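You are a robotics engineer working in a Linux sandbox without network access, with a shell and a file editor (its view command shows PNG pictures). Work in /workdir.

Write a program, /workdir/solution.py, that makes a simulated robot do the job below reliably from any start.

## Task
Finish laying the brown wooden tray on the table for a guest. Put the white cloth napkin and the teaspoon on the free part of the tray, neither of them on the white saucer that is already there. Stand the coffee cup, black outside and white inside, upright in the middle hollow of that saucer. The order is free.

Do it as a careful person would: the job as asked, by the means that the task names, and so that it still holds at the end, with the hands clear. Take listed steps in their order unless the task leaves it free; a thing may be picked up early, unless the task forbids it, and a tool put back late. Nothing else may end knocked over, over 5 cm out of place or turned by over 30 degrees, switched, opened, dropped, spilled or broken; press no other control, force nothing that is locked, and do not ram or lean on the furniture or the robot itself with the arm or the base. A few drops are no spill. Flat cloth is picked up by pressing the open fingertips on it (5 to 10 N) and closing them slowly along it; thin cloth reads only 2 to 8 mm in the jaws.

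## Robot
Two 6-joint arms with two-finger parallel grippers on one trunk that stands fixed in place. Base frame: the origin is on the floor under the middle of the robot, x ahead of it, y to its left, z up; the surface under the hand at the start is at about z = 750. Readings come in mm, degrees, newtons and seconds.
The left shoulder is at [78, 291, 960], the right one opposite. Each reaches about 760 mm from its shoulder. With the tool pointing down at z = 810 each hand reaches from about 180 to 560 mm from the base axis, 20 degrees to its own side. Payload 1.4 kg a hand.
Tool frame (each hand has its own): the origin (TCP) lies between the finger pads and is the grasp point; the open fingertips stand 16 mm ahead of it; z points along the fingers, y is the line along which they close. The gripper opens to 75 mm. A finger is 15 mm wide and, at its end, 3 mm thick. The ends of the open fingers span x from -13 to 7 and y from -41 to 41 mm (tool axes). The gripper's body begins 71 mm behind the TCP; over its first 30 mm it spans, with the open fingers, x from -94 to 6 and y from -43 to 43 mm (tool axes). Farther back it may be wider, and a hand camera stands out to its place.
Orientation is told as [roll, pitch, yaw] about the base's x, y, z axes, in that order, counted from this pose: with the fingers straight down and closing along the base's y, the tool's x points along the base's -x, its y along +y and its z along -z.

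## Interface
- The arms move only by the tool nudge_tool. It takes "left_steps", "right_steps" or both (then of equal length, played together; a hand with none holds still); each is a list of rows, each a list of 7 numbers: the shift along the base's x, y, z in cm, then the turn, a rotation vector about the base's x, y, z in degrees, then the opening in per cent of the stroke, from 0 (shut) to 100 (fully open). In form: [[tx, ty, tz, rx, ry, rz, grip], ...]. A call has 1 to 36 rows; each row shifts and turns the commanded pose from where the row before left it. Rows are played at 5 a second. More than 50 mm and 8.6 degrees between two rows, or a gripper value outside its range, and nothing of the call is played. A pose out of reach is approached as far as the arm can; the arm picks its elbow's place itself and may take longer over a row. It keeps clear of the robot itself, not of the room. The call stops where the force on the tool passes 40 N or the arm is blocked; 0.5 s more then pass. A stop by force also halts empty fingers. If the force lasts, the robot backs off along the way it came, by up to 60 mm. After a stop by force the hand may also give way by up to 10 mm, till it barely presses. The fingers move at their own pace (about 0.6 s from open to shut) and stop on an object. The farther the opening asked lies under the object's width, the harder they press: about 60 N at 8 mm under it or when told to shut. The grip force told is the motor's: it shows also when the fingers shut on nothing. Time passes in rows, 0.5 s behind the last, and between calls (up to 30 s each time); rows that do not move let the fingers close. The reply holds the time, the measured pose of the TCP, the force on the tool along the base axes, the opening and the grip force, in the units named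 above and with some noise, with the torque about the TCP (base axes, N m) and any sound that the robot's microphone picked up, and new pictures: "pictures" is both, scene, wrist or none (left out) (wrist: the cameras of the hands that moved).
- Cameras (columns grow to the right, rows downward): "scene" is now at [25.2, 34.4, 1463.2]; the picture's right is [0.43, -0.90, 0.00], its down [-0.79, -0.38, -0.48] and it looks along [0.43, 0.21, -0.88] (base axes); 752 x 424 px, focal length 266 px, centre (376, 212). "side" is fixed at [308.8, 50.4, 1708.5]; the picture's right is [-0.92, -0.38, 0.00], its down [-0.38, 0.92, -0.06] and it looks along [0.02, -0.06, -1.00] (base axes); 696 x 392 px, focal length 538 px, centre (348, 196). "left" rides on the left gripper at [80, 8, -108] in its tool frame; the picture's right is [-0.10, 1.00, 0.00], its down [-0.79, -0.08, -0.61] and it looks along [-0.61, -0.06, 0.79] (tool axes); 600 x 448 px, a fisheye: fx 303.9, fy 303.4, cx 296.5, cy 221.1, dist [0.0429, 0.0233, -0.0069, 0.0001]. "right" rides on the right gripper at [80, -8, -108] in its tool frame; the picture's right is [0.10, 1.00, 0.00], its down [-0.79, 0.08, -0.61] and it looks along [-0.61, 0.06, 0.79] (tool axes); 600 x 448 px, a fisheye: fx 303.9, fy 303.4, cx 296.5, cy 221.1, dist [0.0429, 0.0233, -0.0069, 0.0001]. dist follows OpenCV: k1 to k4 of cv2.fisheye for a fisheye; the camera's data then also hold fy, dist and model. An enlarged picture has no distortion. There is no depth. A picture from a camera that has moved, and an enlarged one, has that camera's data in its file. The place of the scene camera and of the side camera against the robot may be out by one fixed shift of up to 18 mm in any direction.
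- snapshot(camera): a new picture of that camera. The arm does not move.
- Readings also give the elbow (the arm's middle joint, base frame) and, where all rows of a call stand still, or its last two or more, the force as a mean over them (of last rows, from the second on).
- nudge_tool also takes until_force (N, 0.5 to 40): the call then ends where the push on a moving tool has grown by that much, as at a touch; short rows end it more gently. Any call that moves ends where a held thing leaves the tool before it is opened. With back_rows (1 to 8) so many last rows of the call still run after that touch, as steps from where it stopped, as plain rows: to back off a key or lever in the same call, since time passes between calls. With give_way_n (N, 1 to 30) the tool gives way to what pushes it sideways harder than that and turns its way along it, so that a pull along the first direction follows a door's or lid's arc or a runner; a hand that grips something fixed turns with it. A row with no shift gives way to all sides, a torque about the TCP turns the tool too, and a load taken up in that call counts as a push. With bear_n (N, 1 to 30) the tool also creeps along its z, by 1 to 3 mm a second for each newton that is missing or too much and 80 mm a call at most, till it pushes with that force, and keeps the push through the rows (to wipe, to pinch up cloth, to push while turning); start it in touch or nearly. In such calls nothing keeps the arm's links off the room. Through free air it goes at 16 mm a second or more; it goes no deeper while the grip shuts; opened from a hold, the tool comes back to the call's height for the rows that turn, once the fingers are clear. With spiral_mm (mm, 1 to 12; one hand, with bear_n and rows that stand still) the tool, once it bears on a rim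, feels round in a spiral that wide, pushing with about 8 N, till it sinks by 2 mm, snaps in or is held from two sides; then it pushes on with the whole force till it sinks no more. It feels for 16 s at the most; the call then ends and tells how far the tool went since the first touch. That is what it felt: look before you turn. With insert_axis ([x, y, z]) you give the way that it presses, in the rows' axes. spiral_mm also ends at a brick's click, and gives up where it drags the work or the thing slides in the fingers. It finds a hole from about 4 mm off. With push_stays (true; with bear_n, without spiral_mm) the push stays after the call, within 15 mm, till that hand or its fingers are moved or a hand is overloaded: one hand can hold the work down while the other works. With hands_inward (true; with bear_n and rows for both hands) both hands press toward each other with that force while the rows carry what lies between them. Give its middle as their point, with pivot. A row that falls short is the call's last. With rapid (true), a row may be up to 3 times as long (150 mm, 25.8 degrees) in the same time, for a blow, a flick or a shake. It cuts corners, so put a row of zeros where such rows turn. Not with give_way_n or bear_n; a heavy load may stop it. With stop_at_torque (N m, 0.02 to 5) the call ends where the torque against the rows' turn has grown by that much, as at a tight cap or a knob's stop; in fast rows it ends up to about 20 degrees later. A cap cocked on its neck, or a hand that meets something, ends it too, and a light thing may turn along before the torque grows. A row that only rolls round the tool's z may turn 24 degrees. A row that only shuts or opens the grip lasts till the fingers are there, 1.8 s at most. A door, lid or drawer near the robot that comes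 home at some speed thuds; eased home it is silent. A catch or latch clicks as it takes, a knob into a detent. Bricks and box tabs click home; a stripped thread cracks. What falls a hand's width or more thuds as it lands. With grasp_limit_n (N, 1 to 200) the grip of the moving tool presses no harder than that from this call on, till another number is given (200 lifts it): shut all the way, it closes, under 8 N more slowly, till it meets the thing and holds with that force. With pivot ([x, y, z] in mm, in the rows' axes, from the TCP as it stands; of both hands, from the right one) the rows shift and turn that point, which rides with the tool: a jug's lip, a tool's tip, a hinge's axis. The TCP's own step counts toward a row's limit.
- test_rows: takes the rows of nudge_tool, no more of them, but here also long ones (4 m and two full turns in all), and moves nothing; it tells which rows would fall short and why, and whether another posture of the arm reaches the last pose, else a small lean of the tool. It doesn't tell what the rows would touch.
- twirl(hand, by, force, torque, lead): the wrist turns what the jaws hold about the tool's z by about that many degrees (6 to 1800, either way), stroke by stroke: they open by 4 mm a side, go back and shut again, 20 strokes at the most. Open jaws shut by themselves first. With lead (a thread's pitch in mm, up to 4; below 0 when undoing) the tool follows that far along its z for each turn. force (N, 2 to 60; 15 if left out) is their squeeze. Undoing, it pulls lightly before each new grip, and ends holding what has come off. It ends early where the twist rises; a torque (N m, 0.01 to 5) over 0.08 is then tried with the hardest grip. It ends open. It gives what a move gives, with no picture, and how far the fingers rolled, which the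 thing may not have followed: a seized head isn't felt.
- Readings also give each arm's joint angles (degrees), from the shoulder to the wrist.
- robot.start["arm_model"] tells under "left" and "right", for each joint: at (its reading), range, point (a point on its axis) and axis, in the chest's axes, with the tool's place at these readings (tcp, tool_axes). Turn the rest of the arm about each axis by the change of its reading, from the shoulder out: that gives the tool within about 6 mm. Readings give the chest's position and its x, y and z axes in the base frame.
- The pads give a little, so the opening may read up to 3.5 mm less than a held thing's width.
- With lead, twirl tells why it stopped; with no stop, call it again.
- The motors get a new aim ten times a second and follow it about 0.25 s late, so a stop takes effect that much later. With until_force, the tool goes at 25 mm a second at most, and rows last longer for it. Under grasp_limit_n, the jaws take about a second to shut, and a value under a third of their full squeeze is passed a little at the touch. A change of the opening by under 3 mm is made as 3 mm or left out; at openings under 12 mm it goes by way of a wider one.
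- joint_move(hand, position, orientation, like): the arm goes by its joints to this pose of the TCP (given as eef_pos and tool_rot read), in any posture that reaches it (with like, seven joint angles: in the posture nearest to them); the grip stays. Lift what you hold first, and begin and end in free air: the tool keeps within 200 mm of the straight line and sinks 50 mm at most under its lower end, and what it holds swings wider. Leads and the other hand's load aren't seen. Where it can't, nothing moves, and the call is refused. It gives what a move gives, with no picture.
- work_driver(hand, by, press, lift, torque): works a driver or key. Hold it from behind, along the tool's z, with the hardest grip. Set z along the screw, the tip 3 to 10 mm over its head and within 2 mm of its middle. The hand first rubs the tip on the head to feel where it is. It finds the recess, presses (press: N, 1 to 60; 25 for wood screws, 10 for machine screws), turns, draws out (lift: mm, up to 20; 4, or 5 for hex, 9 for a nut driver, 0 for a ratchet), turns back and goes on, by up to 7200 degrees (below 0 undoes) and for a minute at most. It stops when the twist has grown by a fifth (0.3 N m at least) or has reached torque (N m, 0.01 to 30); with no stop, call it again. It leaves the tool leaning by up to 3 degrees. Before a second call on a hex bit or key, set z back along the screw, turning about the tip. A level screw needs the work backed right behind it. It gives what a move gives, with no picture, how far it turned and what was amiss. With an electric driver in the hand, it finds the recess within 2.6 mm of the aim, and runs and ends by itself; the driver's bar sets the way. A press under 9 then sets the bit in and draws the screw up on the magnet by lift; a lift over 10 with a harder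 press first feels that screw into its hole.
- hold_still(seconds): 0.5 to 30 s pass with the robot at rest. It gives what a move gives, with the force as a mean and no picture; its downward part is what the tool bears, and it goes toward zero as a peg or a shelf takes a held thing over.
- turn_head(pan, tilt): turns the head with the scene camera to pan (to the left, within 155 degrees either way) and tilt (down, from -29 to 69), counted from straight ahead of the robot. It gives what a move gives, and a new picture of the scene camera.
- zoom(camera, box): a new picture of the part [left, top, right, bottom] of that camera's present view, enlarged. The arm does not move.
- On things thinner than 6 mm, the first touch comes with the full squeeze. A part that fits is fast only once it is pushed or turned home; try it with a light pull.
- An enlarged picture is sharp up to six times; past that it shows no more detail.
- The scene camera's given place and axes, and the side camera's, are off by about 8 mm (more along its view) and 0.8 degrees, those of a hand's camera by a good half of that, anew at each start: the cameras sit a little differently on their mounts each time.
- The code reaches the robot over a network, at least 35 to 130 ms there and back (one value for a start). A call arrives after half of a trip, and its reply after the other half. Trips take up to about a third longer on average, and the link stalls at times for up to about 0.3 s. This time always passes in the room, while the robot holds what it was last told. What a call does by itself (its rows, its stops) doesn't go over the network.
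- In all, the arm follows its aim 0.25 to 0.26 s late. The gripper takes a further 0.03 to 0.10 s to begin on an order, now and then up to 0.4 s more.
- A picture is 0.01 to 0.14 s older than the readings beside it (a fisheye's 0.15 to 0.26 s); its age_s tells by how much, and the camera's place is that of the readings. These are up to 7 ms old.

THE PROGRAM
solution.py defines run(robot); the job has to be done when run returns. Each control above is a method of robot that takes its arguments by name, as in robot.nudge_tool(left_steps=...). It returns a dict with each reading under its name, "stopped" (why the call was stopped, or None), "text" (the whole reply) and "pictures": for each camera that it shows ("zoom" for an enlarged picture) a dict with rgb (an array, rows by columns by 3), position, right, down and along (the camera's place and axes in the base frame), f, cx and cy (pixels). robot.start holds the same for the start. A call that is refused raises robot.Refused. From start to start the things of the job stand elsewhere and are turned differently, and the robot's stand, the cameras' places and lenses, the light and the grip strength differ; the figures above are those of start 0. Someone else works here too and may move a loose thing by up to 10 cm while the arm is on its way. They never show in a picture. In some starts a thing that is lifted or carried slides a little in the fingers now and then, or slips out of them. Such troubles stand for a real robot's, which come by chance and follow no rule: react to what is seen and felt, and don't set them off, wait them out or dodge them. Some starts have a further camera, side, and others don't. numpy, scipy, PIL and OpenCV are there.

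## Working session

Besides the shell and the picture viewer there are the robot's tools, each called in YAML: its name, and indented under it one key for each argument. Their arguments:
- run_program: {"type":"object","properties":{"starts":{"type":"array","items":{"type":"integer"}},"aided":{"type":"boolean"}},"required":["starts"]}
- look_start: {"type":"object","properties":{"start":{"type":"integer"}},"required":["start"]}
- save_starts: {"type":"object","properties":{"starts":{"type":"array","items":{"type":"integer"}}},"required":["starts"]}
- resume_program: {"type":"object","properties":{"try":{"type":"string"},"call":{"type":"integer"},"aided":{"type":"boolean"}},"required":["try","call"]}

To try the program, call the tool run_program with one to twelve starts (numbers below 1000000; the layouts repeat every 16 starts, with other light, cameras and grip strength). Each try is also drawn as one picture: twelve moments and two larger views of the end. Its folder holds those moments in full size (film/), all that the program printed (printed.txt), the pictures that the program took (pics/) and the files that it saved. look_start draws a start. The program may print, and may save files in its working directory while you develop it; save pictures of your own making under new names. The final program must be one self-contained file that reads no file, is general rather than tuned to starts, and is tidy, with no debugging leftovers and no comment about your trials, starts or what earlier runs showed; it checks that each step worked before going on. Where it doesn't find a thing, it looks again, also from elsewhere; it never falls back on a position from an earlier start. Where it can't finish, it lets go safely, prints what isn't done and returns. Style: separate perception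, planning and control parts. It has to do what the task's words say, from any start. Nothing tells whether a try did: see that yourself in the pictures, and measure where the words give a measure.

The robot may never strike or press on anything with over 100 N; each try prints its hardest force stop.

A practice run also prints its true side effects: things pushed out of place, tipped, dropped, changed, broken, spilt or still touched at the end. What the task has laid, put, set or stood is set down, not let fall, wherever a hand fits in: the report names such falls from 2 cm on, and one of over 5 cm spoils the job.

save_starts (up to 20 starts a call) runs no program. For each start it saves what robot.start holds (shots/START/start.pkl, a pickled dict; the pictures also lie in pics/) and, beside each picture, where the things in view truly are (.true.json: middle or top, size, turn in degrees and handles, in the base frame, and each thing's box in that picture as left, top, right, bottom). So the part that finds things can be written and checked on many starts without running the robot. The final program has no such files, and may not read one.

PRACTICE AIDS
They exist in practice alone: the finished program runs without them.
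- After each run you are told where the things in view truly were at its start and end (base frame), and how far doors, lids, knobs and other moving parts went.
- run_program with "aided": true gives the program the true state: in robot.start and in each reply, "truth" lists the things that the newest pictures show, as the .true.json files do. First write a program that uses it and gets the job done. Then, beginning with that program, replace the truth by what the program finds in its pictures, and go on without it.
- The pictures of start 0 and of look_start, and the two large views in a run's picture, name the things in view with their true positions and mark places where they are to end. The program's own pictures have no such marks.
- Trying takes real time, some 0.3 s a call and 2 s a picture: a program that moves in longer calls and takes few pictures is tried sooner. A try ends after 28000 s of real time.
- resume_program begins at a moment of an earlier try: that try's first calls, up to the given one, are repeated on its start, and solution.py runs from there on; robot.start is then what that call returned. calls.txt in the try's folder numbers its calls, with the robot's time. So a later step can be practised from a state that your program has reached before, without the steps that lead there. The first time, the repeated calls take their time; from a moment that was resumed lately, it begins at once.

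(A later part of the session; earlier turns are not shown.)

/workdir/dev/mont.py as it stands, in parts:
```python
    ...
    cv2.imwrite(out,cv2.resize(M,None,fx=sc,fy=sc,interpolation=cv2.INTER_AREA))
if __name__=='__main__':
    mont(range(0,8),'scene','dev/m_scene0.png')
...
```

View /workdir/dev/m_scene0.png

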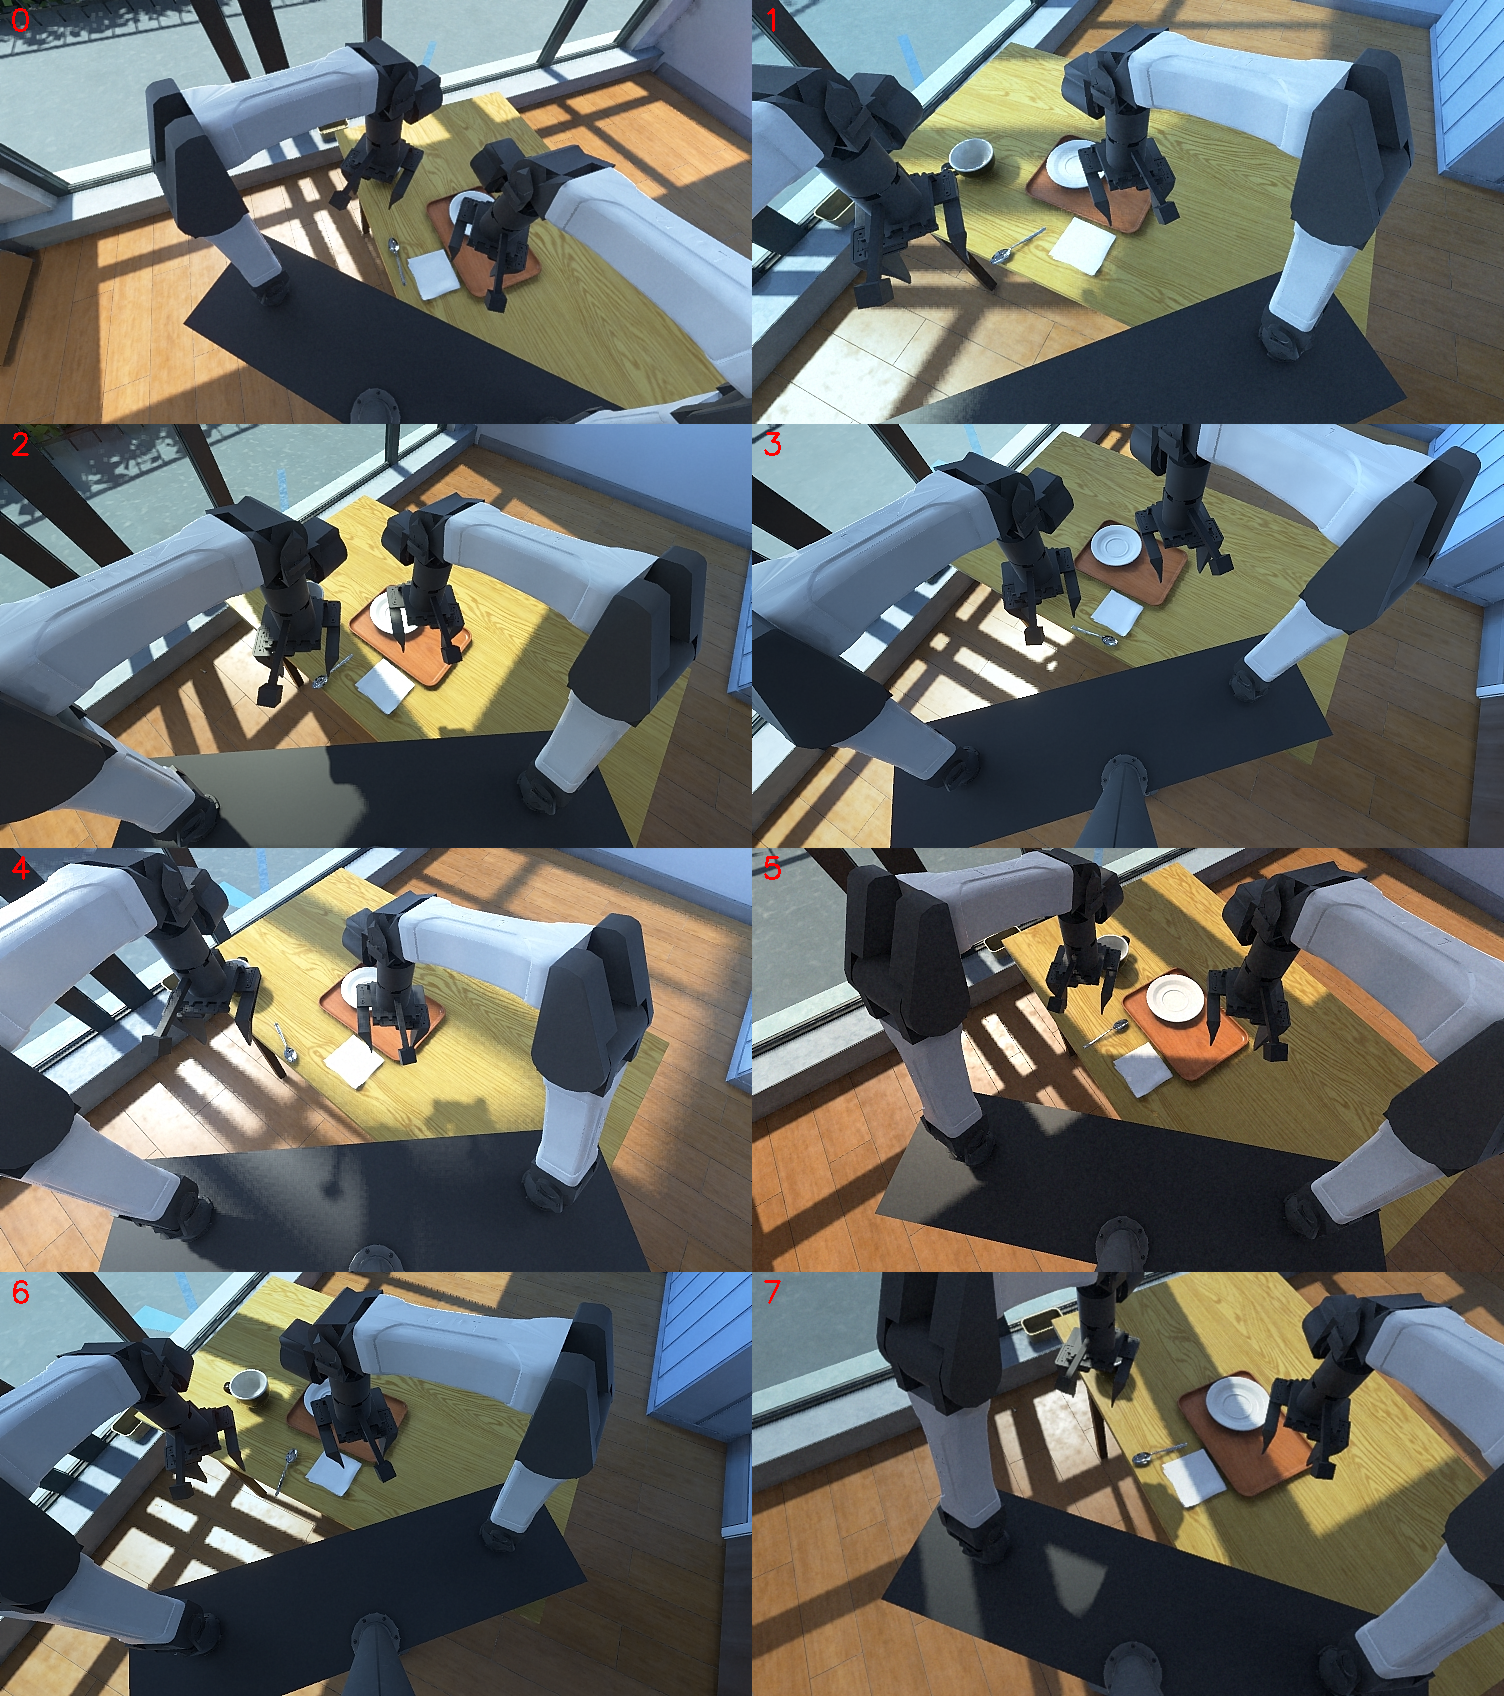

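View /workdir/dev/m_side.png

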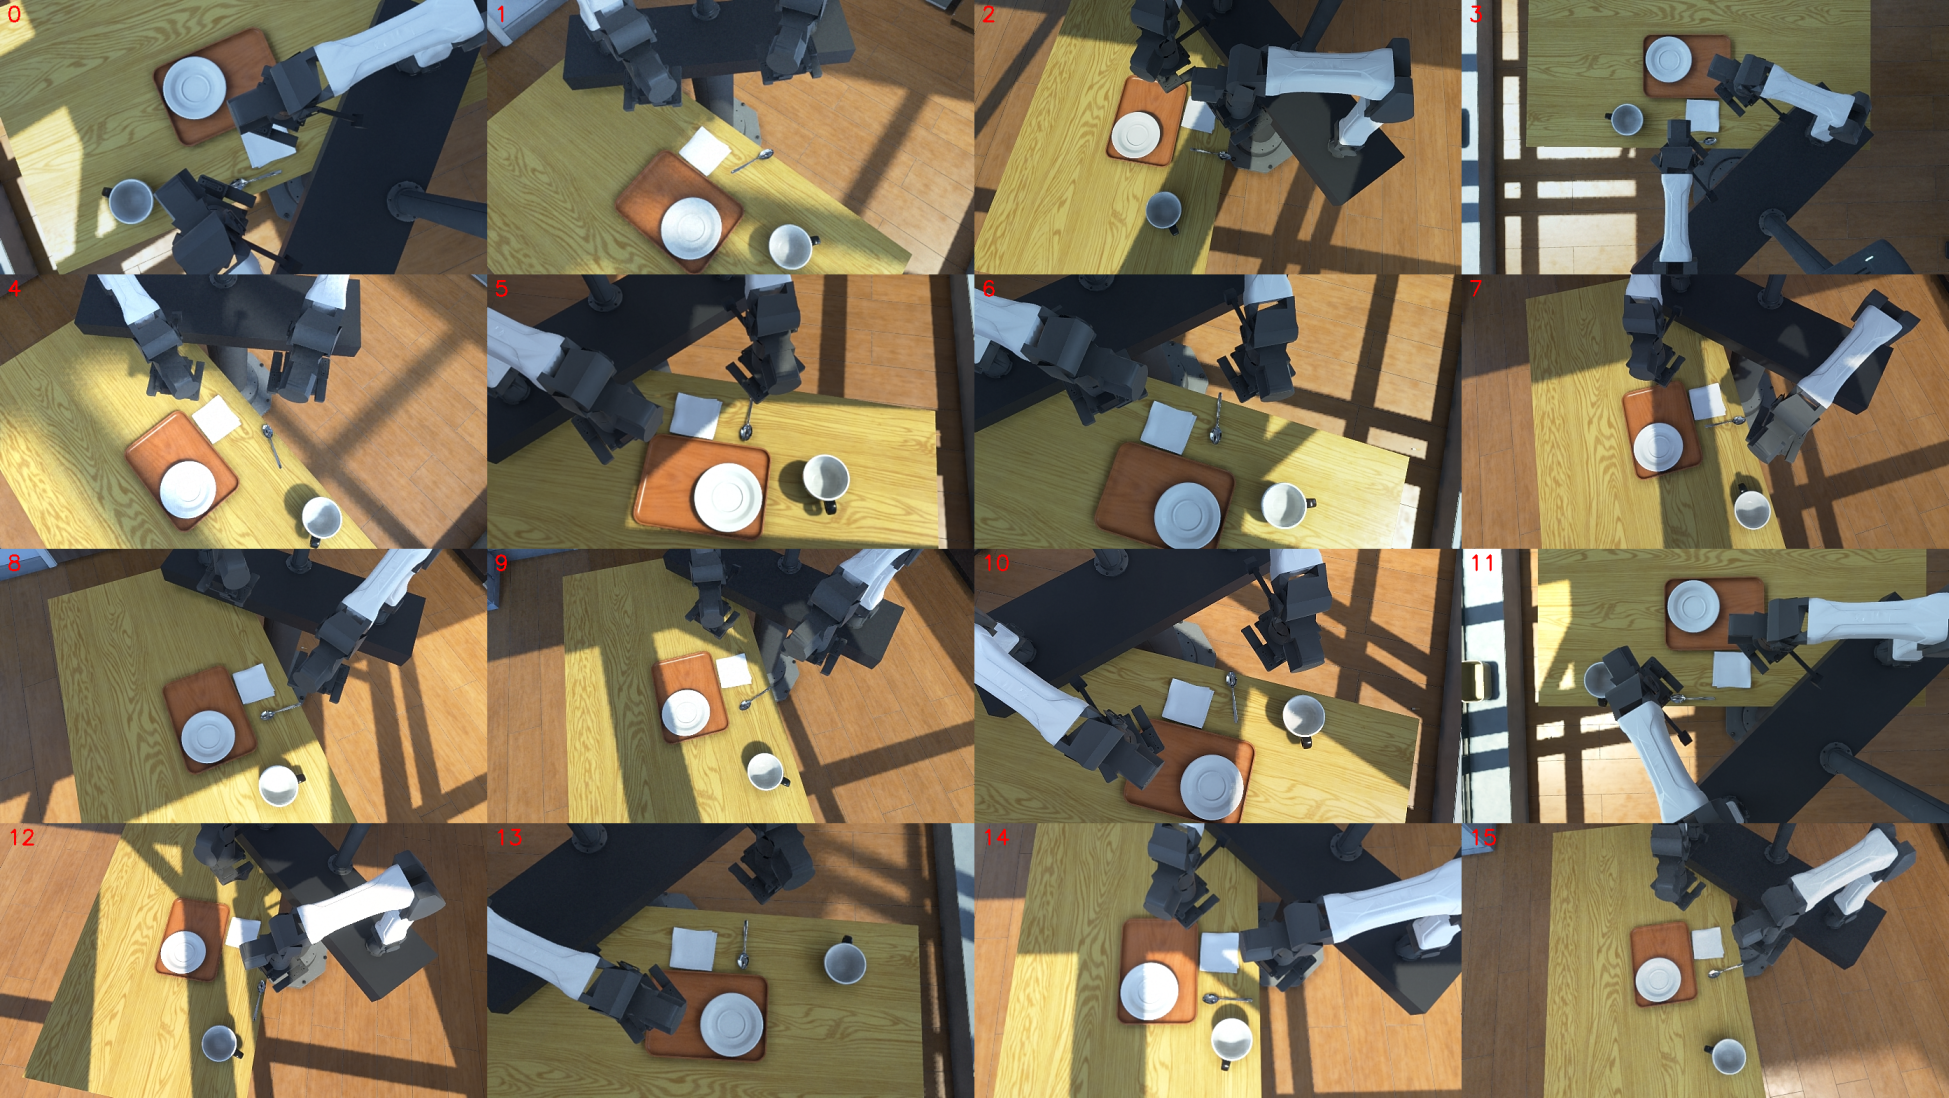

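View /workdir/dev/m_right.png

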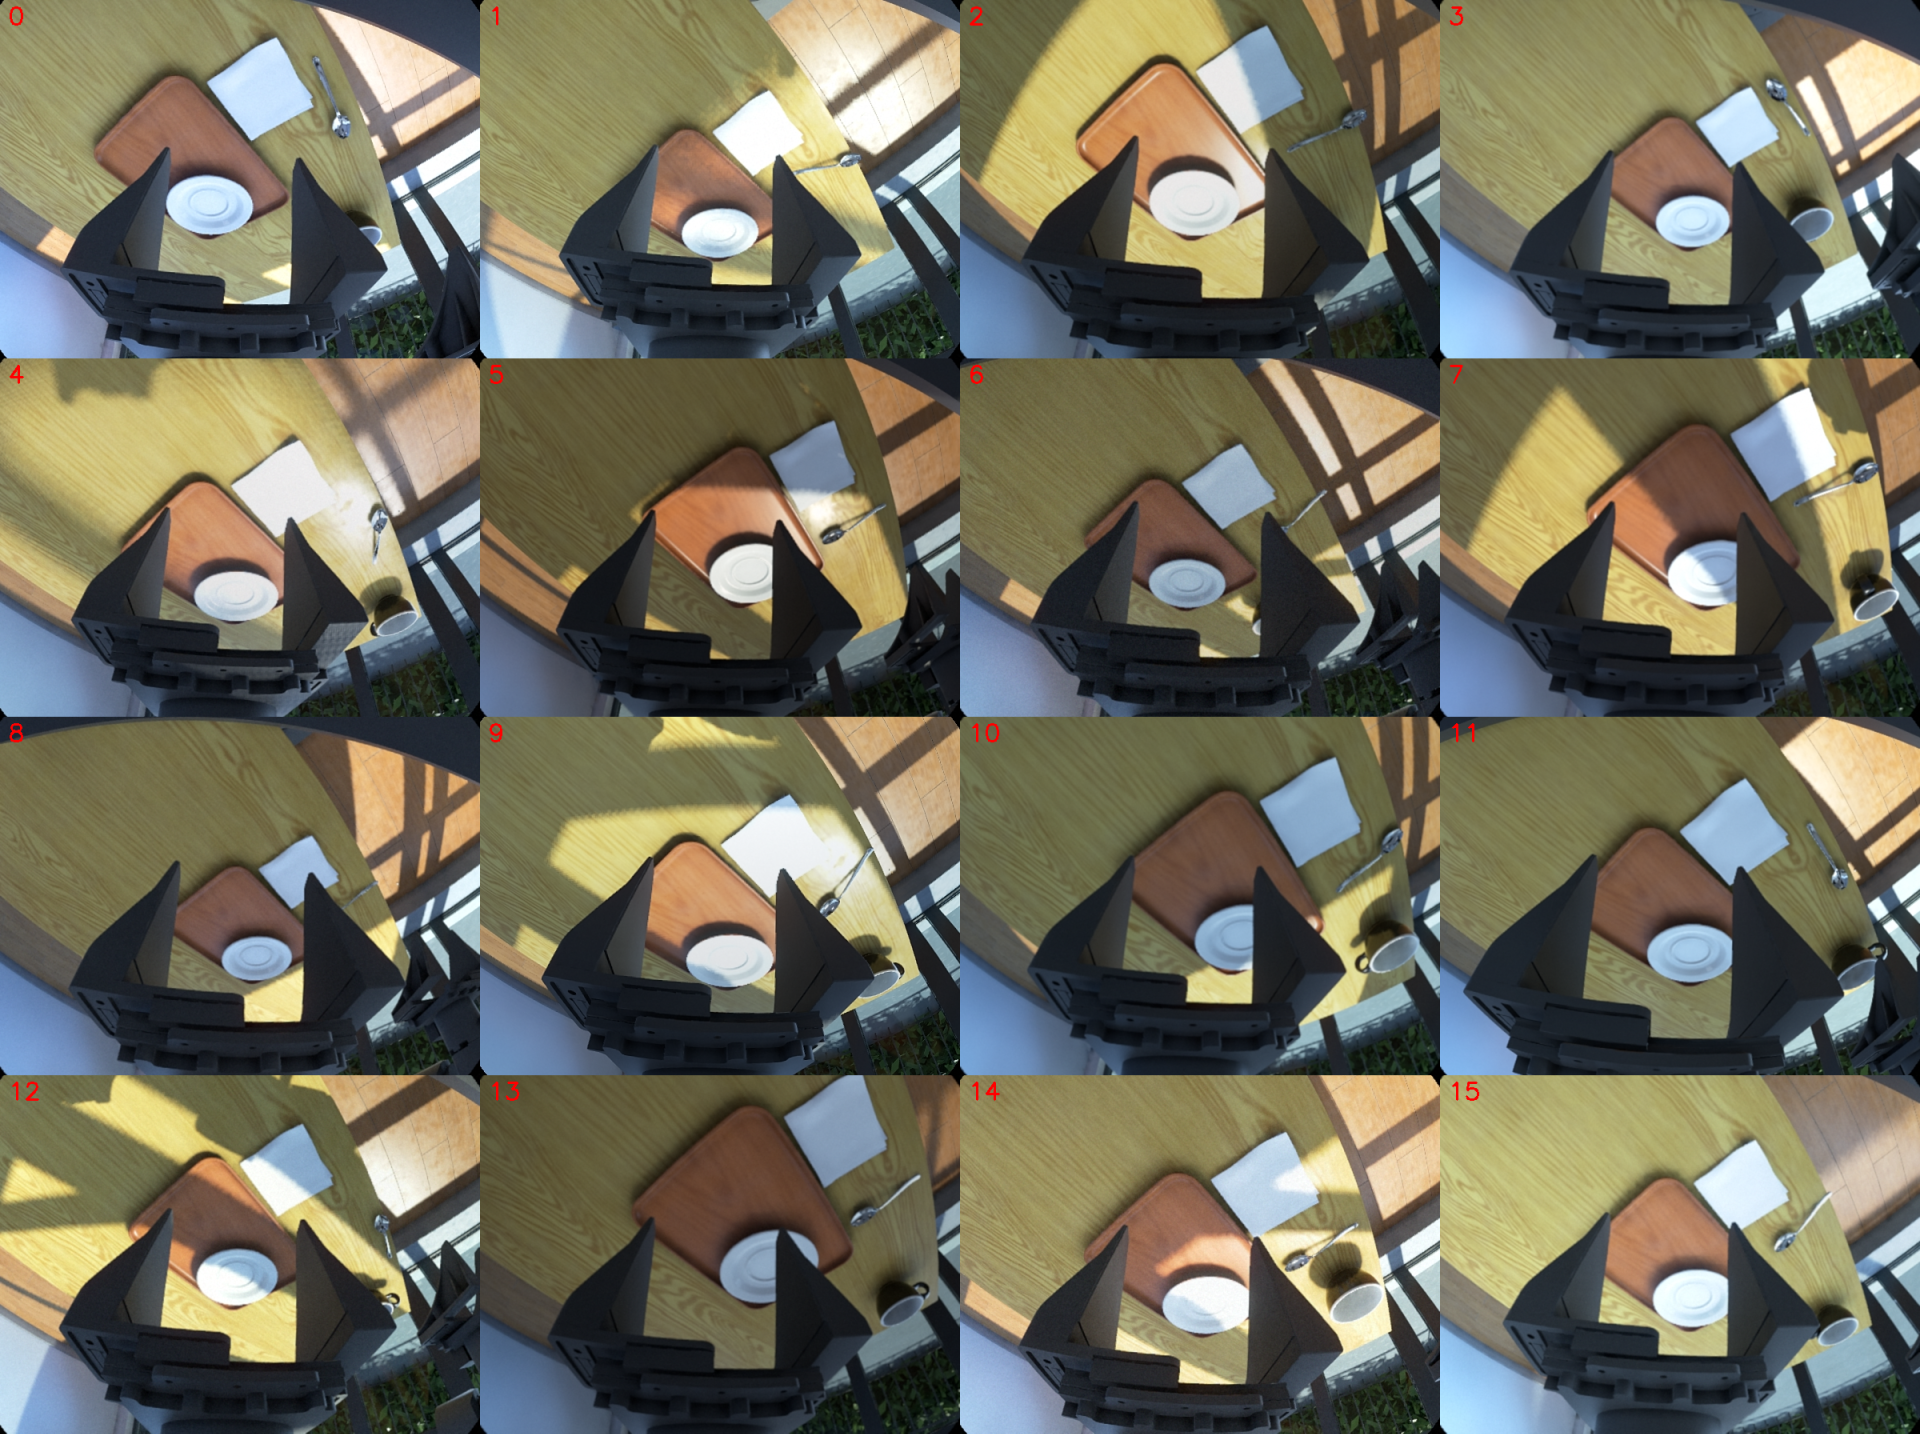

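```bash
cd /workdir; python3 -c "import torch" ; pip list 2>/dev/null | head -40; which gcc g++ cc; cat > dev/kin.py <<'E'
import numpy as np
from scipy.spatial.transform import Rotation as Rot
R0=np.diag([-1.,1.,-1.])
def rv(v): return Rot.from_rotvec(v).as_matrix()
def rpy2R(r): return Rot.from_euler('xyz',r,degrees=True).as_matrix()@R0
def R2rpy(R): return Rot.from_matrix(R@R0).as_euler('xyz',degrees=True)
class Kin:
    def __init__(s,start,hand):
        m=start['arm_model'][hand]
        s.idx=[i for i,a in enumerate(m['axis']) if np.linalg.norm(a)>.5]
        C=np.array(start['chest axes']).T; c=np.array(start['chest position'])
        s.q0=np.array(m['at'])[s.idx]; s.lim=np.array(m['range'])[s.idx]
        s.pt=np.array(m['point'])[s.idx]@C.T+c
        a=np.array(m['axis'])[s.idx]@C.T; s.ax=a/np.linalg.norm(a,axis=1)[:,None]
        s.p0=C@np.array(m['tcp'])+c; s.R0=Rot.from_matrix(C@np.array(m['tool_axes']).T).as_matrix()
    def fk(s,q):
        R=np.eye(3);t=np.zeros(3);P=[];A=[]
        for i in range(6):
            P.append(R@s.pt[i]+t);A.append(R@s.ax[i])
            r=rv(s.ax[i]*np.radians(q[i]-s.q0[i]))
            t=R@(s.pt[i]-r@s.pt[i])+t;R=R@r
        return R@s.p0+t,R@s.R0,np.array(P),np.array(A)
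    def ik(s,p,R,q=None,n=60):
        q=np.array(s.q0 if q is None else q,float)
        for _ in range(n):
            pp,RR,P,A=s.fk(q)
            e=np.r_[p-pp,200*Rot.from_matrix(R@RR.T).as_rotvec()]
            if np.linalg.norm(e)<.05:break
            J=np.vstack([np.cross(A,pp-P).T,200*A.T])
            dq=np.degrees(np.linalg.solve(J.T@J+25*np.eye(6),J.T@e))
            dq*=min(1,20/abs(dq).max())
            q=np.clip(q+dq,s.lim[:,0],s.lim[:,1])
        return q,np.linalg.norm(e)
E
cat > dev/reach.py <<'E'
import pickle,sys; sys.path.insert(0,'dev')
from kin import *
np.set_printoptions(precision=1,suppress=True)
d=pickle.load(open('shots/0/start.pkl','rb'))
K=Kin(d,'left')
print(K.pt, np.linalg.norm(K.pt[2]-K.pt[1]),np.linalg.norm(K.pt[3]-K.pt[2]))
for tilt in (0,10,15,20,25,30,35,40,50):
  out=[]
  for roll in (0,90):
    best=None
    for r in range(400,780,5):
        R=rv(np.radians([0,-tilt,0]))@rv(np.radians([0,0,roll]))@R0
        q,e=K.ik(np.array([60+r,300,812.]),R,best[1] if best else None)
        if e<1: best=(r,q)
    out.append(best)
  print(tilt,out)
E
python3 dev/reach.py
```

```text
[[  59.9  300.1  919. ]
 [  77.9  291.3  959.9]
 [ 106.9  277.2 1221.9]
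 [ 332.   168.1 1255. ]
 [ 367.6  150.8 1181.1]
 [ 332.2  168.3 1145.7]] 263.97691194798165 252.2801072260467
0 [(485, array([ 0. , 79.7, 13.7, 86.4, 90. ,  0. ])), (525, array([-4.8, 76. , 21.3, 82.7, 90. , 85.2]))]
10 [(525, array([ 0. , 76.7, 18.9, 74.4, 90. ,  0. ])), (570, array([-4.6, 80.6, 12.8, 76.4, 89.2, 85.5]))]
15 [(545, array([ 0. , 74.5, 23.6, 66.9, 90. ,  0. ])), (590, array([-4.6, 80.6, 13.7, 70.6, 88.8, 85.6]))]
20 [(570, array([ 0. , 79.7, 13.7, 66.4, 90. ,  0. ])), (610, array([-4.5, 78.3, 19.9, 61.8, 88.5, 85.7]))]
25 [(590, array([ 0. , 78.4, 17.4, 59.3, 90. ,  0. ])), (630, array([-4.5, 78.2, 21.9, 54.9, 88.1, 85.9]))]
30 [(610, array([ 0. , 76.3, 22.9, 50.7, 90. ,  0. ])), (650, array([-4.4, 79.5, 21.4, 49.1, 87.8, 86.2]))]
35 [(630, array([ 0. , 76.1, 25.2, 43.7, 90. ,  0. ])), (670, array([-4.4, 83.7, 15.6, 45.8, 87.5, 86.4]))]
40 [(650, array([ 0. , 76.9, 25.9, 37.3, 90. ,  0. ])), (685, array([-4.3, 80.2, 25.5, 34.4, 87.2, 86.7]))]
50 [(690, array([ 0. , 83.1, 18.6, 28.2, 90. ,  0. ])), (715, array([-4.3, 82.6, 27.3, 20.1, 86.7, 87.3]))]Traceback (most recent call last):
  File "<string>", line 1, in <module>
    import torch
ModuleNotFoundError: No module named 'torch'
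which: no gcc in (/usr/local/sbin:/usr/local/bin:/usr/sbin:/usr/bin:/sbin:/bin)
which: no g++ in (/usr/local/sbin:/usr/local/bin:/usr/sbin:/usr/bin:/sbin:/bin)
which: no cc in (/usr/local/sbin:/usr/local/bin:/usr/sbin:/usr/bin:/sbin:/bin)
```

```bash
cd /workdir; cat > dev/base.py <<'E'
import pickle, time, cv2
LOG=[]
def rec(tag,r):
    LOG.append((tag,r)); return r
def dump(): pickle.dump(LOG,open('log.pkl','wb'))
def pose(r,h): return np.array(r[h+'_eef_pos']),rpy2R(r[h+'_tool_rot'])
def rows_between(p0,Ra,p1,Rb,g,step=40,turn=7):
    w=Rot.from_matrix(Rb@Ra.T).as_rotvec(degrees=True); d=p1-p0
    n=int(max(1,np.ceil(np.linalg.norm(d)/step),np.ceil(np.linalg.norm(w)/turn)))
    return [[*(d/n/10),*(w/n),g] for _ in range(n)]
def short(r,h): return f"t={r['time']:.1f} p={r[h+'_eef_pos']} rot={r[h+'_tool_rot']} F={r[h+'_contact_force']} gap={r[h+'_finger_gap']} gf={r[h+'_grip_force']} stop={r['stopped']}"
def proj(c,P):
    d=np.atleast_2d(P)-c['position']; x=d@c['right'];y=d@c['down'];z=d@c['along']
    if c.get('model')=='fisheye':
        r=np.hypot(x,y)+1e-9; t=np.arctan2(r,z); k=c['dist']; td=t*(1+k[0]*t**2+k[1]*t**4+k[2]*t**6+k[3]*t**8)
        return np.stack([c['cx']+c['f']*td*x/r,c['cy']+c['fy']*td*y/r],-1)
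    return np.stack([c['cx']+c['f']*x/z,c['cy']+c['f']*y/z],-1)
def zoom_at(robot,cam,pic,P,rad):
    a=np.linspace(0,6.28,16); Q=np.array(P)+rad*np.stack([np.cos(a),np.sin(a),0*a],1)
    uv=proj(pic,Q); H,W=pic['rgb'].shape[:2]
    b=[max(0,uv[:,0].min()),max(0,uv[:,1].min()),min(W,uv[:,0].max()),min(H,uv[:,1].max())]
    return robot.zoom(camera=cam,box=[int(v) for v in b])
def truth(r):
    return {t['name']+('T' if 'top' in t and t['name']=='saucer' else ''):t for t in r['truth']}
def orient(yaw,tilt=0,tdir=0):
    ax=np.array([np.sin(np.radians(tdir)),-np.cos(np.radians(tdir)),0])
    return rv(ax*np.radians(tilt))@rv(np.radians([0,0,yaw]))@R0
E
cat > dev/e1.py <<'E'
def run(robot):
    try: main(robot)
    finally: dump()
def main(robot):
    s=rec('start',robot.start); T=truth(s); print(T.keys())
    cmd={h:pose(s,h) for h in('left','right')}
    def go(h,p,R,g=100,tag='',**k):
        rows=rows_between(*cmd[h],np.array(p,float),R,g)
        r=robot.nudge_tool(**{h+'_steps':rows},**k); cmd[h]=(np.array(p,float),R)
        print(tag,h,np.round(p),np.round(R2rpy(R),1),len(rows),short(r,h)); return rec(tag,r)
    r=go('left',[300,450,1020],orient(30),tag='parkL')
    print(r['text'])
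    r=go('right',[300,-450,1020],orient(-30),tag='parkR')
    r=rec('head',robot.turn_head(pan=5,tilt=57)); sc=r['pictures']['scene']
    print(r['text'])
    z=rec('z_all',zoom_at(robot,'scene',sc,[480,30,750],380)); print(z['text']); print({k:(v if k!='rgb' else v.shape) for k,v in z['pictures']['zoom'].items()})
    for n,rad in (('coffee cup',110),('saucer',100),('teaspoon',100),('cloth napkin',100),('wooden tray',200)):
        z=rec('z_'+n,zoom_at(robot,'scene',sc,T[n]['centre'],rad)); print(z['time'],z['pictures']['zoom']['rgb'].shape,z['pictures']['zoom']['f'])
    sp=np.array(T['teaspoon']['centre']); cup=np.array(T['coffee cup']['centre']); tr=np.array(T['wooden tray']['centre'])
    r=go('left',[330,100,950],orient(0),tag='a',pictures='wrist')
    for i in range(2):
        r=rec('still',robot.nudge_tool(left_steps=[[0,0,0,0,0,0,100]]*3)); print(short(r,'left'))
    for d in ([5,0,0],[5,0,0],[-5,0,0],[-5,0,0],[0,5,0],[0,-5,0],[0,0,5],[0,0,5],[0,0,-5],[0,0,-5]):
        r=go('left',cmd['left'][0]+d,orient(0),tag='small')
    r=go('left',[400,0,900],orient(0),tag='b',pictures='wrist')
    r=go('left',[400,0,900],orient(-45),tag='c',pictures='wrist')
    r=go('left',[400,0,900],orient(45),tag='d',pictures='wrist')
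    r=go('left',[500,-30,900],orient(45,25,-35),tag='e',pictures='wrist')
    r=go('left',[500,-30,900],orient(-35,25,-35),tag='f',pictures='wrist')
    r=go('left',[500,-30,900],orient(-125,25,-35),tag='g',pictures='wrist')
    r=go('left',[400,100,900],orient(-35,0,-35),tag='h',pictures='wrist')
    r=go('left',[cup[0]-130,cup[1],860],orient(0,60,0),tag='cupside',pictures='wrist')
    z=rec('z_cupside',zoom_at(robot,'left',r['pictures']['left'],cup,90)); print({k:(v if k!='rgb' else v.shape) for k,v in z['pictures']['zoom'].items()})
    r=go('left',[cup[0]-130,cup[1],860],orient(0,60,0),g=0,tag='shut',pictures='wrist')
    r=go('left',[cup[0]-130,cup[1],860],orient(0,60,0),g=0,tag='shut',pictures='wrist')
    print(robot.test_rows(left_steps=[[30,0,0,0,0,0,100]])['text'])
E
cat dev/kin.py dev/base.py dev/e1.py > solution.py
```

```text
(no output)
```

run_program:
  starts: [0]
  aided: true

```text
start 0: the program crashed; ended at 6 s after 5 calls; force stops 0; side effects: none; picture: runs/002_start0/film.png
truly, at the start (base frame, mm): cloth napkin middle [287.0, -14.0, 752.0], its own corners [[295.0, 65.0, 751.0], [281.0, 58.0, 753.0], [286.0, 57.0, 753.0], [290.0, 59.0, 755.0]], 28% lying open; tray top [448.0, -96.0, 754.0], turned -134.0 degrees; teaspoon middle [278.0, 87.0, 757.0], turned 39.0 degrees; coffee cup middle [544.0, 245.0, 784.0], turned 5.0 degrees; saucer top [505.0, -65.0, 761.0], turned -135.0 degrees; wooden tray middle [448.0, -96.0, 757.0], turned -134.0 degrees; saucer middle [505.0, -65.0, 765.0], turned -135.0 degrees
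truly, at the end (base frame, mm): cloth napkin middle [287.0, -14.0, 752.0], its own corners [[295.0, 65.0, 751.0], [281.0, 58.0, 753.0], [286.0, 57.0, 753.0], [290.0, 59.0, 755.0]], 28% lying open; tray top [448.0, -96.0, 754.0], turned -134.0 degrees; teaspoon middle [278.0, 87.0, 757.0], turned 39.0 degrees; coffee cup middle [544.0, 245.0, 784.0], turned 5.0 degrees; saucer top [505.0, -65.0, 761.0], turned -135.0 degrees
rot: [0.5, -0.5, 30.2]
left_contact_force: [-3.8, -3.5, -3.1]
left_ft_torque: [0.1, 0.02, 0.05]
left_finger_gap: 75.0
left_grip_force: 0.2
left_joint angles: [-31.3, 11.9, 0.0, 82.2, 85.3, 90.5, -1.1]
left_elbow: [123.9, 339.0, 1218.0]
right_eef_pos: [264.2, -68.9, 968.5]
right_tool_rot: [-0.5, -0.2, 0.3]
right_contact_force: [0.1, -0.4, -0.5]
right_ft_torque: [0.01, -0.01, -0.01]
right_finger_gap: 75.0
right_grip_force: 0.1
right_joint angles: [43.2, 14.9, 0.0, 90.2, 75.1, 90.5, 42.9]
right_elbow: [124.0, -240.0, 1215.1]
left joints allow a turn about the tool's z of: [120.0, -120.0]
chest position: [0.0, 0.1, 959.9]
chest axes: [[1.0, 0.0, 0.0], [0.0, 1.0, 0.0], [0.0, 0.0, 1.0]]
head pan, tilt: [25.7, 61.2]
parkR right [ 300 -450 1020] [  0.   0. -30.] 10 t=4.8 p=[301.5, -448.0, 1021.8] rot=[-0.5, 0.0, -30.3] F=[-4.0, 3.3, -4.2] gap=75.0 gf=0.1 stop=None
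time: 6.0
left_eef_pos: [299.4, 448.4, 1020.1]
left_tool_rot: [0.5, -0.5, 30.2]
left_contact_force: [-3.2, -1.6, -2.5]
left_ft_torque: [0.06, -0.02, 0.02]
left_finger_gap: 75.0
left_grip_force: 0.0
left_joint angles: [-31.3, 11.9, 0.0, 82.1, 85.4, 90.5, -1.1]
left_elbow: [123.9, 339.0, 1218.0]
right_eef_pos: [301.6, -448.2, 1021.9]
right_tool_rot: [-0.5, -0.1, -30.3]
right_contact_force: [-2.8, 2.5, -2.2]
right_ft_torque: [-0.06, 0.02, -0.02]
right_finger_gap: 75.0
right_grip_force: 0.1
right_joint angles: [-31.1, 12.9, 0.0, 80.7, 86.4, 90.5, -0.8]
right_elbow: [126.9, -341.0, 1217.1]
chest position: [0.0, 0.1, 959.9]
chest axes: [[1.0, 0.0, 0.0], [0.0, 1.0, 0.0], [0.0, 0.0, 1.0]]
head pan, tilt: [5.1, 57.1]
1.96 times; it has an f, cx and cy of its own
{'position': array([  39.1,    7.6, 1469.1]), 'right': array([ 0.0888, -0.996 ,  0.    ]), 'down': array([-0.8362, -0.0746, -0.5433]), 'along': array([ 0.5412,  0.0483, -0.8395]), 'f': 521.9, 'cx': 364.2, 'cy': 149.2, 'age_s': 0.035, 'rgb': (424, 752, 3)}
Traceback (most recent call last):
  File "solution.py", line 62, in run
    try: main(robot)
         ~~~~^^^^^^^
  File "solution.py", line 78, in main
    z=rec('z_'+n,zoom_at(robot,'scene',sc,T[n]['centre'],rad)); print(z['time'],z['pictures']['zoom']['rgb'].shape,z['pictures']['zoom']['f'])
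                                                                      ~^^^^^^^^
KeyError: 'time'
```

```bash
cd /workdir; sed -i "s/print(z\['time'\],/print(list(z),/; s/^    print(r\['text'\])$//" dev/e1.py; cat dev/kin.py dev/base.py dev/e1.py > solution.py
```

```text
(no output)
```

run_program:
  starts: [0]
  aided: true

```text
start 0: the program ran to its end; ended at 41 s after 34 calls; force stops 0; side effects: none; picture: runs/003_start0/film.png
truly, at the start (base frame, mm): cloth napkin middle [287.0, -14.0, 752.0], its own corners [[295.0, 65.0, 751.0], [281.0, 58.0, 753.0], [286.0, 57.0, 753.0], [290.0, 59.0, 755.0]], 28% lying open; tray top [448.0, -96.0, 754.0], turned -134.0 degrees; teaspoon middle [278.0, 87.0, 757.0], turned 39.0 degrees; coffee cup middle [544.0, 245.0, 784.0], turned 5.0 degrees; saucer top [505.0, -65.0, 761.0], turned -135.0 degrees; wooden tray middle [448.0, -96.0, 757.0], turned -134.0 degrees; saucer middle [505.0, -65.0, 765.0], turned -135.0 degrees
truly, at the end (base frame, mm): cloth napkin middle [287.0, -14.0, 752.0], its own corners [[295.0, 65.0, 751.0], [281.0, 58.0, 753.0], [286.0, 57.0, 753.0], [290.0, 59.0, 755.0]], 28% lying open; tray top [448.0, -96.0, 754.0], turned -134.0 degrees; teaspoon middle [278.0, 87.0, 757.0], turned 39.0 degrees; coffee cup middle [544.0, 245.0, 784.0], turned 5.0 degrees; saucer top [505.0, -65.0, 761.0], turned -135.0 degrees; saucer middle [505.0, -65.0, 765.0], turned -135.0 degrees; wooden tray middle [448.0, -96.0, 757.0], turned -134.0 degrees
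330. 105. 950.] [0. 0. 0.] 1 t=14.9 p=[329.2, 104.2, 947.8] rot=[0.2, 0.6, 0.1] F=[4.1, -1.9, 2.3] gap=75.0 gf=0.0 stop=None
small left [330. 100. 950.] [0. 0. 0.] 1 t=15.7 p=[328.5, 102.0, 947.9] rot=[0.2, 0.6, 0.1] F=[-1.9, 1.8, -3.0] gap=75.0 gf=0.0 stop=None
small left [330. 100. 955.] [0. 0. 0.] 1 t=16.4 p=[329.9, 101.1, 953.7] rot=[0.0, 0.3, 0.1] F=[-3.9, 2.1, -2.6] gap=75.0 gf=0.0 stop=None
small left [330. 100. 960.] [0. 0. 0.] 1 t=17.2 p=[330.1, 100.7, 958.7] rot=[0.0, 0.3, 0.1] F=[-2.2, 1.6, -2.6] gap=75.0 gf=0.0 stop=None
small left [330. 100. 955.] [0. 0. 0.] 1 t=18.0 p=[330.6, 99.7, 956.5] rot=[-0.2, 0.0, 0.0] F=[3.7, -2.2, 2.4] gap=75.0 gf=0.1 stop=None
small left [330. 100. 950.] [0. 0. 0.] 1 t=18.7 p=[330.1, 100.4, 951.8] rot=[-0.1, 0.1, 0.1] F=[1.6, -0.1, 1.3] gap=75.0 gf=0.1 stop=None
b left [400   0 900] [0. 0. 0.] 4 t=20.1 p=[399.3, 2.9, 904.3] rot=[-0.4, -0.1, 0.0] F=[-10.2, 8.5, -2.8] gap=75.0 gf=0.0 stop=None
c left [400   0 900] [  0.   0. -45.] 7 t=22.1 p=[400.2, 0.7, 902.4] rot=[-0.1, -0.5, -44.7] F=[-2.7, 2.3, -0.5] gap=75.0 gf=0.0 stop=None
d left [400   0 900] [ 0.  0. 45.] 13 t=25.2 p=[398.4, -1.3, 894.9] rot=[0.7, 0.2, 44.5] F=[7.5, -6.0, 1.3] gap=75.0 gf=0.0 stop=None
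e left [500 -30 900] [-24.7  -4.2  45.9] 4 t=26.6 p=[498.1, -30.9, 900.2] rot=[-24.2, -4.5, 46.2] F=[1.0, -2.3, 0.5] gap=75.0 gf=0.0 stop=None
f left [500 -30 900] [  0. -25. -35.] 12 t=29.6 p=[500.7, -29.6, 904.9] rot=[-0.3, -25.8, -34.6] F=[1.7, -0.7, 0.1] gap=75.0 gf=0.1 stop=None
g left [500 -30 900] [  25.    0. -125.] 13 t=32.8 p=[498.7, -29.3, 891.4] rot=[24.2, -0.5, -124.5] F=[7.4, -5.8, 0.0] gap=75.0 gf=0.0 stop=None
h left [400 100 900] [  0.   0. -35.] 14 t=36.1 p=[401.5, 98.3, 896.1] rot=[0.5, 0.4, -35.4] F=[7.6, -5.6, 0.5] gap=75.0 gf=0.1 stop=None
cupside left [414. 245. 860.] [  0. -60.   0.] 10 t=38.7 p=[416.7, 241.1, 862.7] rot=[-0.5, -60.4, -0.1] F=[-0.8, -0.2, 4.7] gap=75.0 gf=0.0 stop=None
{'position': array([283.6, 250.7, 846.8]), 'right': array([0.0566, 0.9952, 0.0801]), 'down': array([-0.1453, -0.0712,  0.9868]), 'along': array([ 0.9877, -0.0676,  0.1405]), 'f': 766.6, 'cx': 289.2, 'cy': 645.2, 'age_s': 0.187, 'rgb': (600, 600, 3)}
shut left [414. 245. 860.] [  0. -60.   0.] 1 t=40.2 p=[416.0, 243.2, 862.1] rot=[-0.2, -60.5, 0.0] F=[-0.7, -0.5, 1.7] gap=0.0 gf=45.6 stop=None
shut left [414. 245. 860.] [  0. -60.   0.] 1 t=40.9 p=[415.9, 243.3, 862.0] rot=[-0.2, -60.5, 0.0] F=[0.0, 0.1, 1.2] gap=0.0 gf=46.1 stop=None
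every row is in reach
```

```bash
cd /workdir; ls runs runs/003*/ runs/003*/pics | head -90; cat runs/003*/printed.txt | cut -c1-260
```

```text
runs:
002_start0
003_start0

runs/003_start0/:
calls.txt
film
film.png
log.pkl
pics
printed.txt
solution.py

runs/003_start0/pics:
000_left.json
000_left.png
000_right.json
000_right.png
000_scene.json
000_scene.png
000_side.json
000_side.png
003_scene.json
003_scene.png
004_zoom.json
004_zoom.png
005_zoom.json
005_zoom.png
006_zoom.json
006_zoom.png
007_zoom.json
007_zoom.png
008_zoom.json
008_zoom.png
009_zoom.json
009_zoom.png
010_left.json
010_left.png
025_left.json
025_left.png
026_left.json
026_left.png
028_left.json
028_left.png
029_left.json
029_left.png
030_left.json
030_left.png
032_left.json
032_left.png
033_left.json
033_left.png
035_left.json
035_left.png
036_zoom.json
036_zoom.png
037_left.json
037_left.png
038_left.json
038_left.png
dict_keys(['cloth napkin', 'tray', 'teaspoon', 'coffee cup', 'saucerT', 'wooden tray', 'saucer'])
parkL left [ 300  450 1020] [ 0.  0. 30.] 8 t=2.2 p=[299.4, 448.3, 1019.7] rot=[0.5, -0.5, 30.2] F=[-3.8, -3.5, -3.1] gap=75.0 gf=0.2 stop=None
parkR right [ 300 -450 1020] [  0.   0. -30.] 10 t=4.8 p=[301.2, -448.1, 1021.5] rot=[-0.5, 0.0, -30.0] F=[-5.2, 4.2, -5.0] gap=75.0 gf=0.1 stop=None
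1.96 times; it has an f, cx and cy of its own
{'position': array([  39.1,    7.6, 1469.1]), 'right': array([ 0.0888, -0.996 ,  0.    ]), 'down': array([-0.8362, -0.0746, -0.5433]), 'along': array([ 0.5412,  0.0483, -0.8395]), 'f': 521.9, 'cx': 364.2, 'cy': 149.2, 'age_s': 0.045, 'rgb': (424, 752, 3)}
['stopped', 'text', '7.85 times; it has an f, cx and cy of its own', 'truth', 'pictures'] (424, 752, 3) 2087.4
['stopped', 'text', '8.00 times; it has an f, cx and cy of its own', 'truth', 'pictures'] (424, 752, 3) 2126.8
['stopped', 'text', '6.06 times; it has an f, cx and cy of its own', 'truth', 'pictures'] (424, 752, 3) 1610.3
['stopped', 'text', '5.97 times; it has an f, cx and cy of its own', 'truth', 'pictures'] (424, 752, 3) 1587.6
['stopped', 'text', '3.65 times; it has an f, cx and cy of its own', 'truth', 'pictures'] (424, 752, 3) 971.7
a left [330 100 950] [0. 0. 0.] 9 t=8.8 p=[326.0, 103.0, 951.4] rot=[0.0, 0.1, 0.1] F=[-5.5, 4.5, -1.8] gap=75.0 gf=0.0 stop=None
t=10.0 p=[326.2, 102.9, 950.7] rot=[-0.1, 0.2, 0.0] F=[-4.1, 3.1, -1.3] gap=75.0 gf=0.1 stop=None
t=11.2 p=[326.3, 102.9, 950.7] rot=[-0.1, 0.2, 0.0] F=[-3.3, 2.4, -0.2] gap=75.0 gf=0.0 stop=None
small left [335. 100. 950.] [0. 0. 0.] 1 t=11.9 p=[331.8, 100.5, 950.6] rot=[-0.3, -0.1, 0.0] F=[-5.0, 2.0, -2.2] gap=75.0 gf=0.1 stop=None
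small left [340. 100. 950.] [0. 0. 0.] 1 t=12.7 p=[338.1, 99.5, 950.6] rot=[-0.3, -0.1, 0.1] F=[-6.3, 4.2, -2.7] gap=75.0 gf=0.0 stop=None
small left [335. 100. 950.] [0. 0. 0.] 1 t=13.4 p=[336.0, 100.0, 949.4] rot=[-0.1, 0.2, 0.0] F=[2.5, -2.2, 1.7] gap=75.0 gf=0.0 stop=None
small left [330. 100. 950.] [0. 0. 0.] 1 t=14.2 p=[330.6, 101.5, 946.8] rot=[0.3, 0.8, 0.1] F=[5.8, -2.0, 1.9] gap=75.0 gf=0.1 stop=None
small left [330. 105. 950.] [0. 0. 0.] 1 t=14.9 p=[329.2, 104.2, 947.8] rot=[0.2, 0.6, 0.1] F=[4.1, -1.9, 2.3] gap=75.0 gf=0.0 stop=None
small left [330. 100. 950.] [0. 0. 0.] 1 t=15.7 p=[328.5, 102.0, 947.9] rot=[0.2, 0.6, 0.1] F=[-1.9, 1.8, -3.0] gap=75.0 gf=0.0 stop=None
small left [330. 100. 955.] [0. 0. 0.] 1 t=16.4 p=[329.9, 101.1, 953.7] rot=[0.0, 0.3, 0.1] F=[-3.9, 2.1, -2.6] gap=75.0 gf=0.0 stop=None
small left [330. 100. 960.] [0. 0. 0.] 1 t=17.2 p=[330.1, 100.7, 958.7] rot=[0.0, 0.3, 0.1] F=[-2.2, 1.6, -2.6] gap=75.0 gf=0.0 stop=None
small left [330. 100. 955.] [0. 0. 0.] 1 t=18.0 p=[330.6, 99.7, 956.5] rot=[-0.2, 0.0, 0.0] F=[3.7, -2.2, 2.4] gap=75.0 gf=0.1 stop=None
small left [330. 100. 950.] [0. 0. 0.] 1 t=18.7 p=[330.1, 100.4, 951.8] rot=[-0.1, 0.1, 0.1] F=[1.6, -0.1, 1.3] gap=75.0 gf=0.1 stop=None
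b left [400   0 900] [0. 0. 0.] 4 t=20.1 p=[399.3, 2.9, 904.3] rot=[-0.4, -0.1, 0.0] F=[-10.2, 8.5, -2.8] gap=75.0 gf=0.0 stop=None
c left [400   0 900] [  0.   0. -45.] 7 t=22.1 p=[400.2, 0.7, 902.4] rot=[-0.1, -0.5, -44.7] F=[-2.7, 2.3, -0.5] gap=75.0 gf=0.0 stop=None
d left [400   0 900] [ 0.  0. 45.] 13 t=25.2 p=[398.4, -1.3, 894.9] rot=[0.7, 0.2, 44.5] F=[7.5, -6.0, 1.3] gap=75.0 gf=0.0 stop=None
e left [500 -30 900] [-24.7  -4.2  45.9] 4 t=26.6 p=[498.1, -30.9, 900.2] rot=[-24.2, -4.5, 46.2] F=[1.0, -2.3, 0.5] gap=75.0 gf=0.0 stop=None
f left [500 -30 900] [  0. -25. -35.] 12 t=29.6 p=[500.7, -29.6, 904.9] rot=[-0.3, -25.8, -34.6] F=[1.7, -0.7, 0.1] gap=75.0 gf=0.1 stop=None
g left [500 -30 900] [  25.    0. -125.] 13 t=32.8 p=[498.7, -29.3, 891.4] rot=[24.2, -0.5, -124.5] F=[7.4, -5.8, 0.0] gap=75.0 gf=0.0 stop=None
h left [400 100 900] [  0.   0. -35.] 14 t=36.1 p=[401.5, 98.3, 896.1] rot=[0.5, 0.4, -35.4] F=[7.6, -5.6, 0.5] gap=75.0 gf=0.1 stop=None
cupside left [414. 245. 860.] [  0. -60.   0.] 10 t=38.7 p=[416.7, 241.1, 862.7] rot=[-0.5, -60.4, -0.1] F=[-0.8, -0.2, 4.7] gap=75.0 gf=0.0 stop=None
{'position': array([283.6, 250.7, 846.8]), 'right': array([0.0566, 0.9952, 0.0801]), 'down': array([-0.1453, -0.0712,  0.9868]), 'along': array([ 0.9877, -0.0676,  0.1405]), 'f': 766.6, 'cx': 289.2, 'cy': 645.2, 'age_s': 0.187, 'rgb': (600, 600, 3)}
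shut left [414. 245. 860.] [  0. -60.   0.] 1 t=40.2 p=[416.0, 243.2, 862.1] rot=[-0.2, -60.5, 0.0] F=[-0.7, -0.5, 1.7] gap=0.0 gf=45.6 stop=None
shut left [414. 245. 860.] [  0. -60.   0.] 1 t=40.9 p=[415.9, 243.3, 862.0] rot=[-0.2, -60.5, 0.0] F=[0.0, 0.1, 1.2] gap=0.0 gf=46.1 stop=None
every row is in reach
```

```bash
cd /workdir; cat > dev/tile.py <<'E'
import sys,cv2,numpy as np,os
def tile(ims,out,cols=2,sc=1.0,labels=None):
    h=max(i.shape[0] for i in ims);w=max(i.shape[1] for i in ims)
    rows=(len(ims)+cols-1)//cols
    M=np.zeros((rows*h,cols*w,3),np.uint8)
    for k,i in enumerate(ims):
        i=i.copy()
        if i.ndim==2: i=cv2.cvtColor(i,cv2.COLOR_GRAY2BGR)
        if labels: cv2.putText(i,str(labels[k]),(5,22),0,.7,(0,0,255),2)
        M[k//cols*h:k//cols*h+i.shape[0],k%cols*w:k%cols*w+i.shape[1]]=i
    cv2.imwrite(out,M if sc==1 else cv2.resize(M,None,fx=sc,fy=sc,interpolation=cv2.INTER_AREA))
if __name__=='__main__':
    out,cols,sc=sys.argv[1],int(sys.argv[2]),float(sys.argv[3]); fs=sys.argv[4:]
    tile([cv2.imread(f) for f in fs],out,cols,sc,[os.path.basename(f)[:-4] for f in fs])
E
P=runs/003_start0/pics; python3 dev/tile.py dev/t.png 2 1 $P/00[4-9]_zoom.png; python3 dev/tile.py dev/t2.png 3 1 $P/036_zoom.png $P/038_left.png $P/030_left.png $P/032_left.png $P/025_left.png $P/035_left.png
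```

```text
(no output)
```

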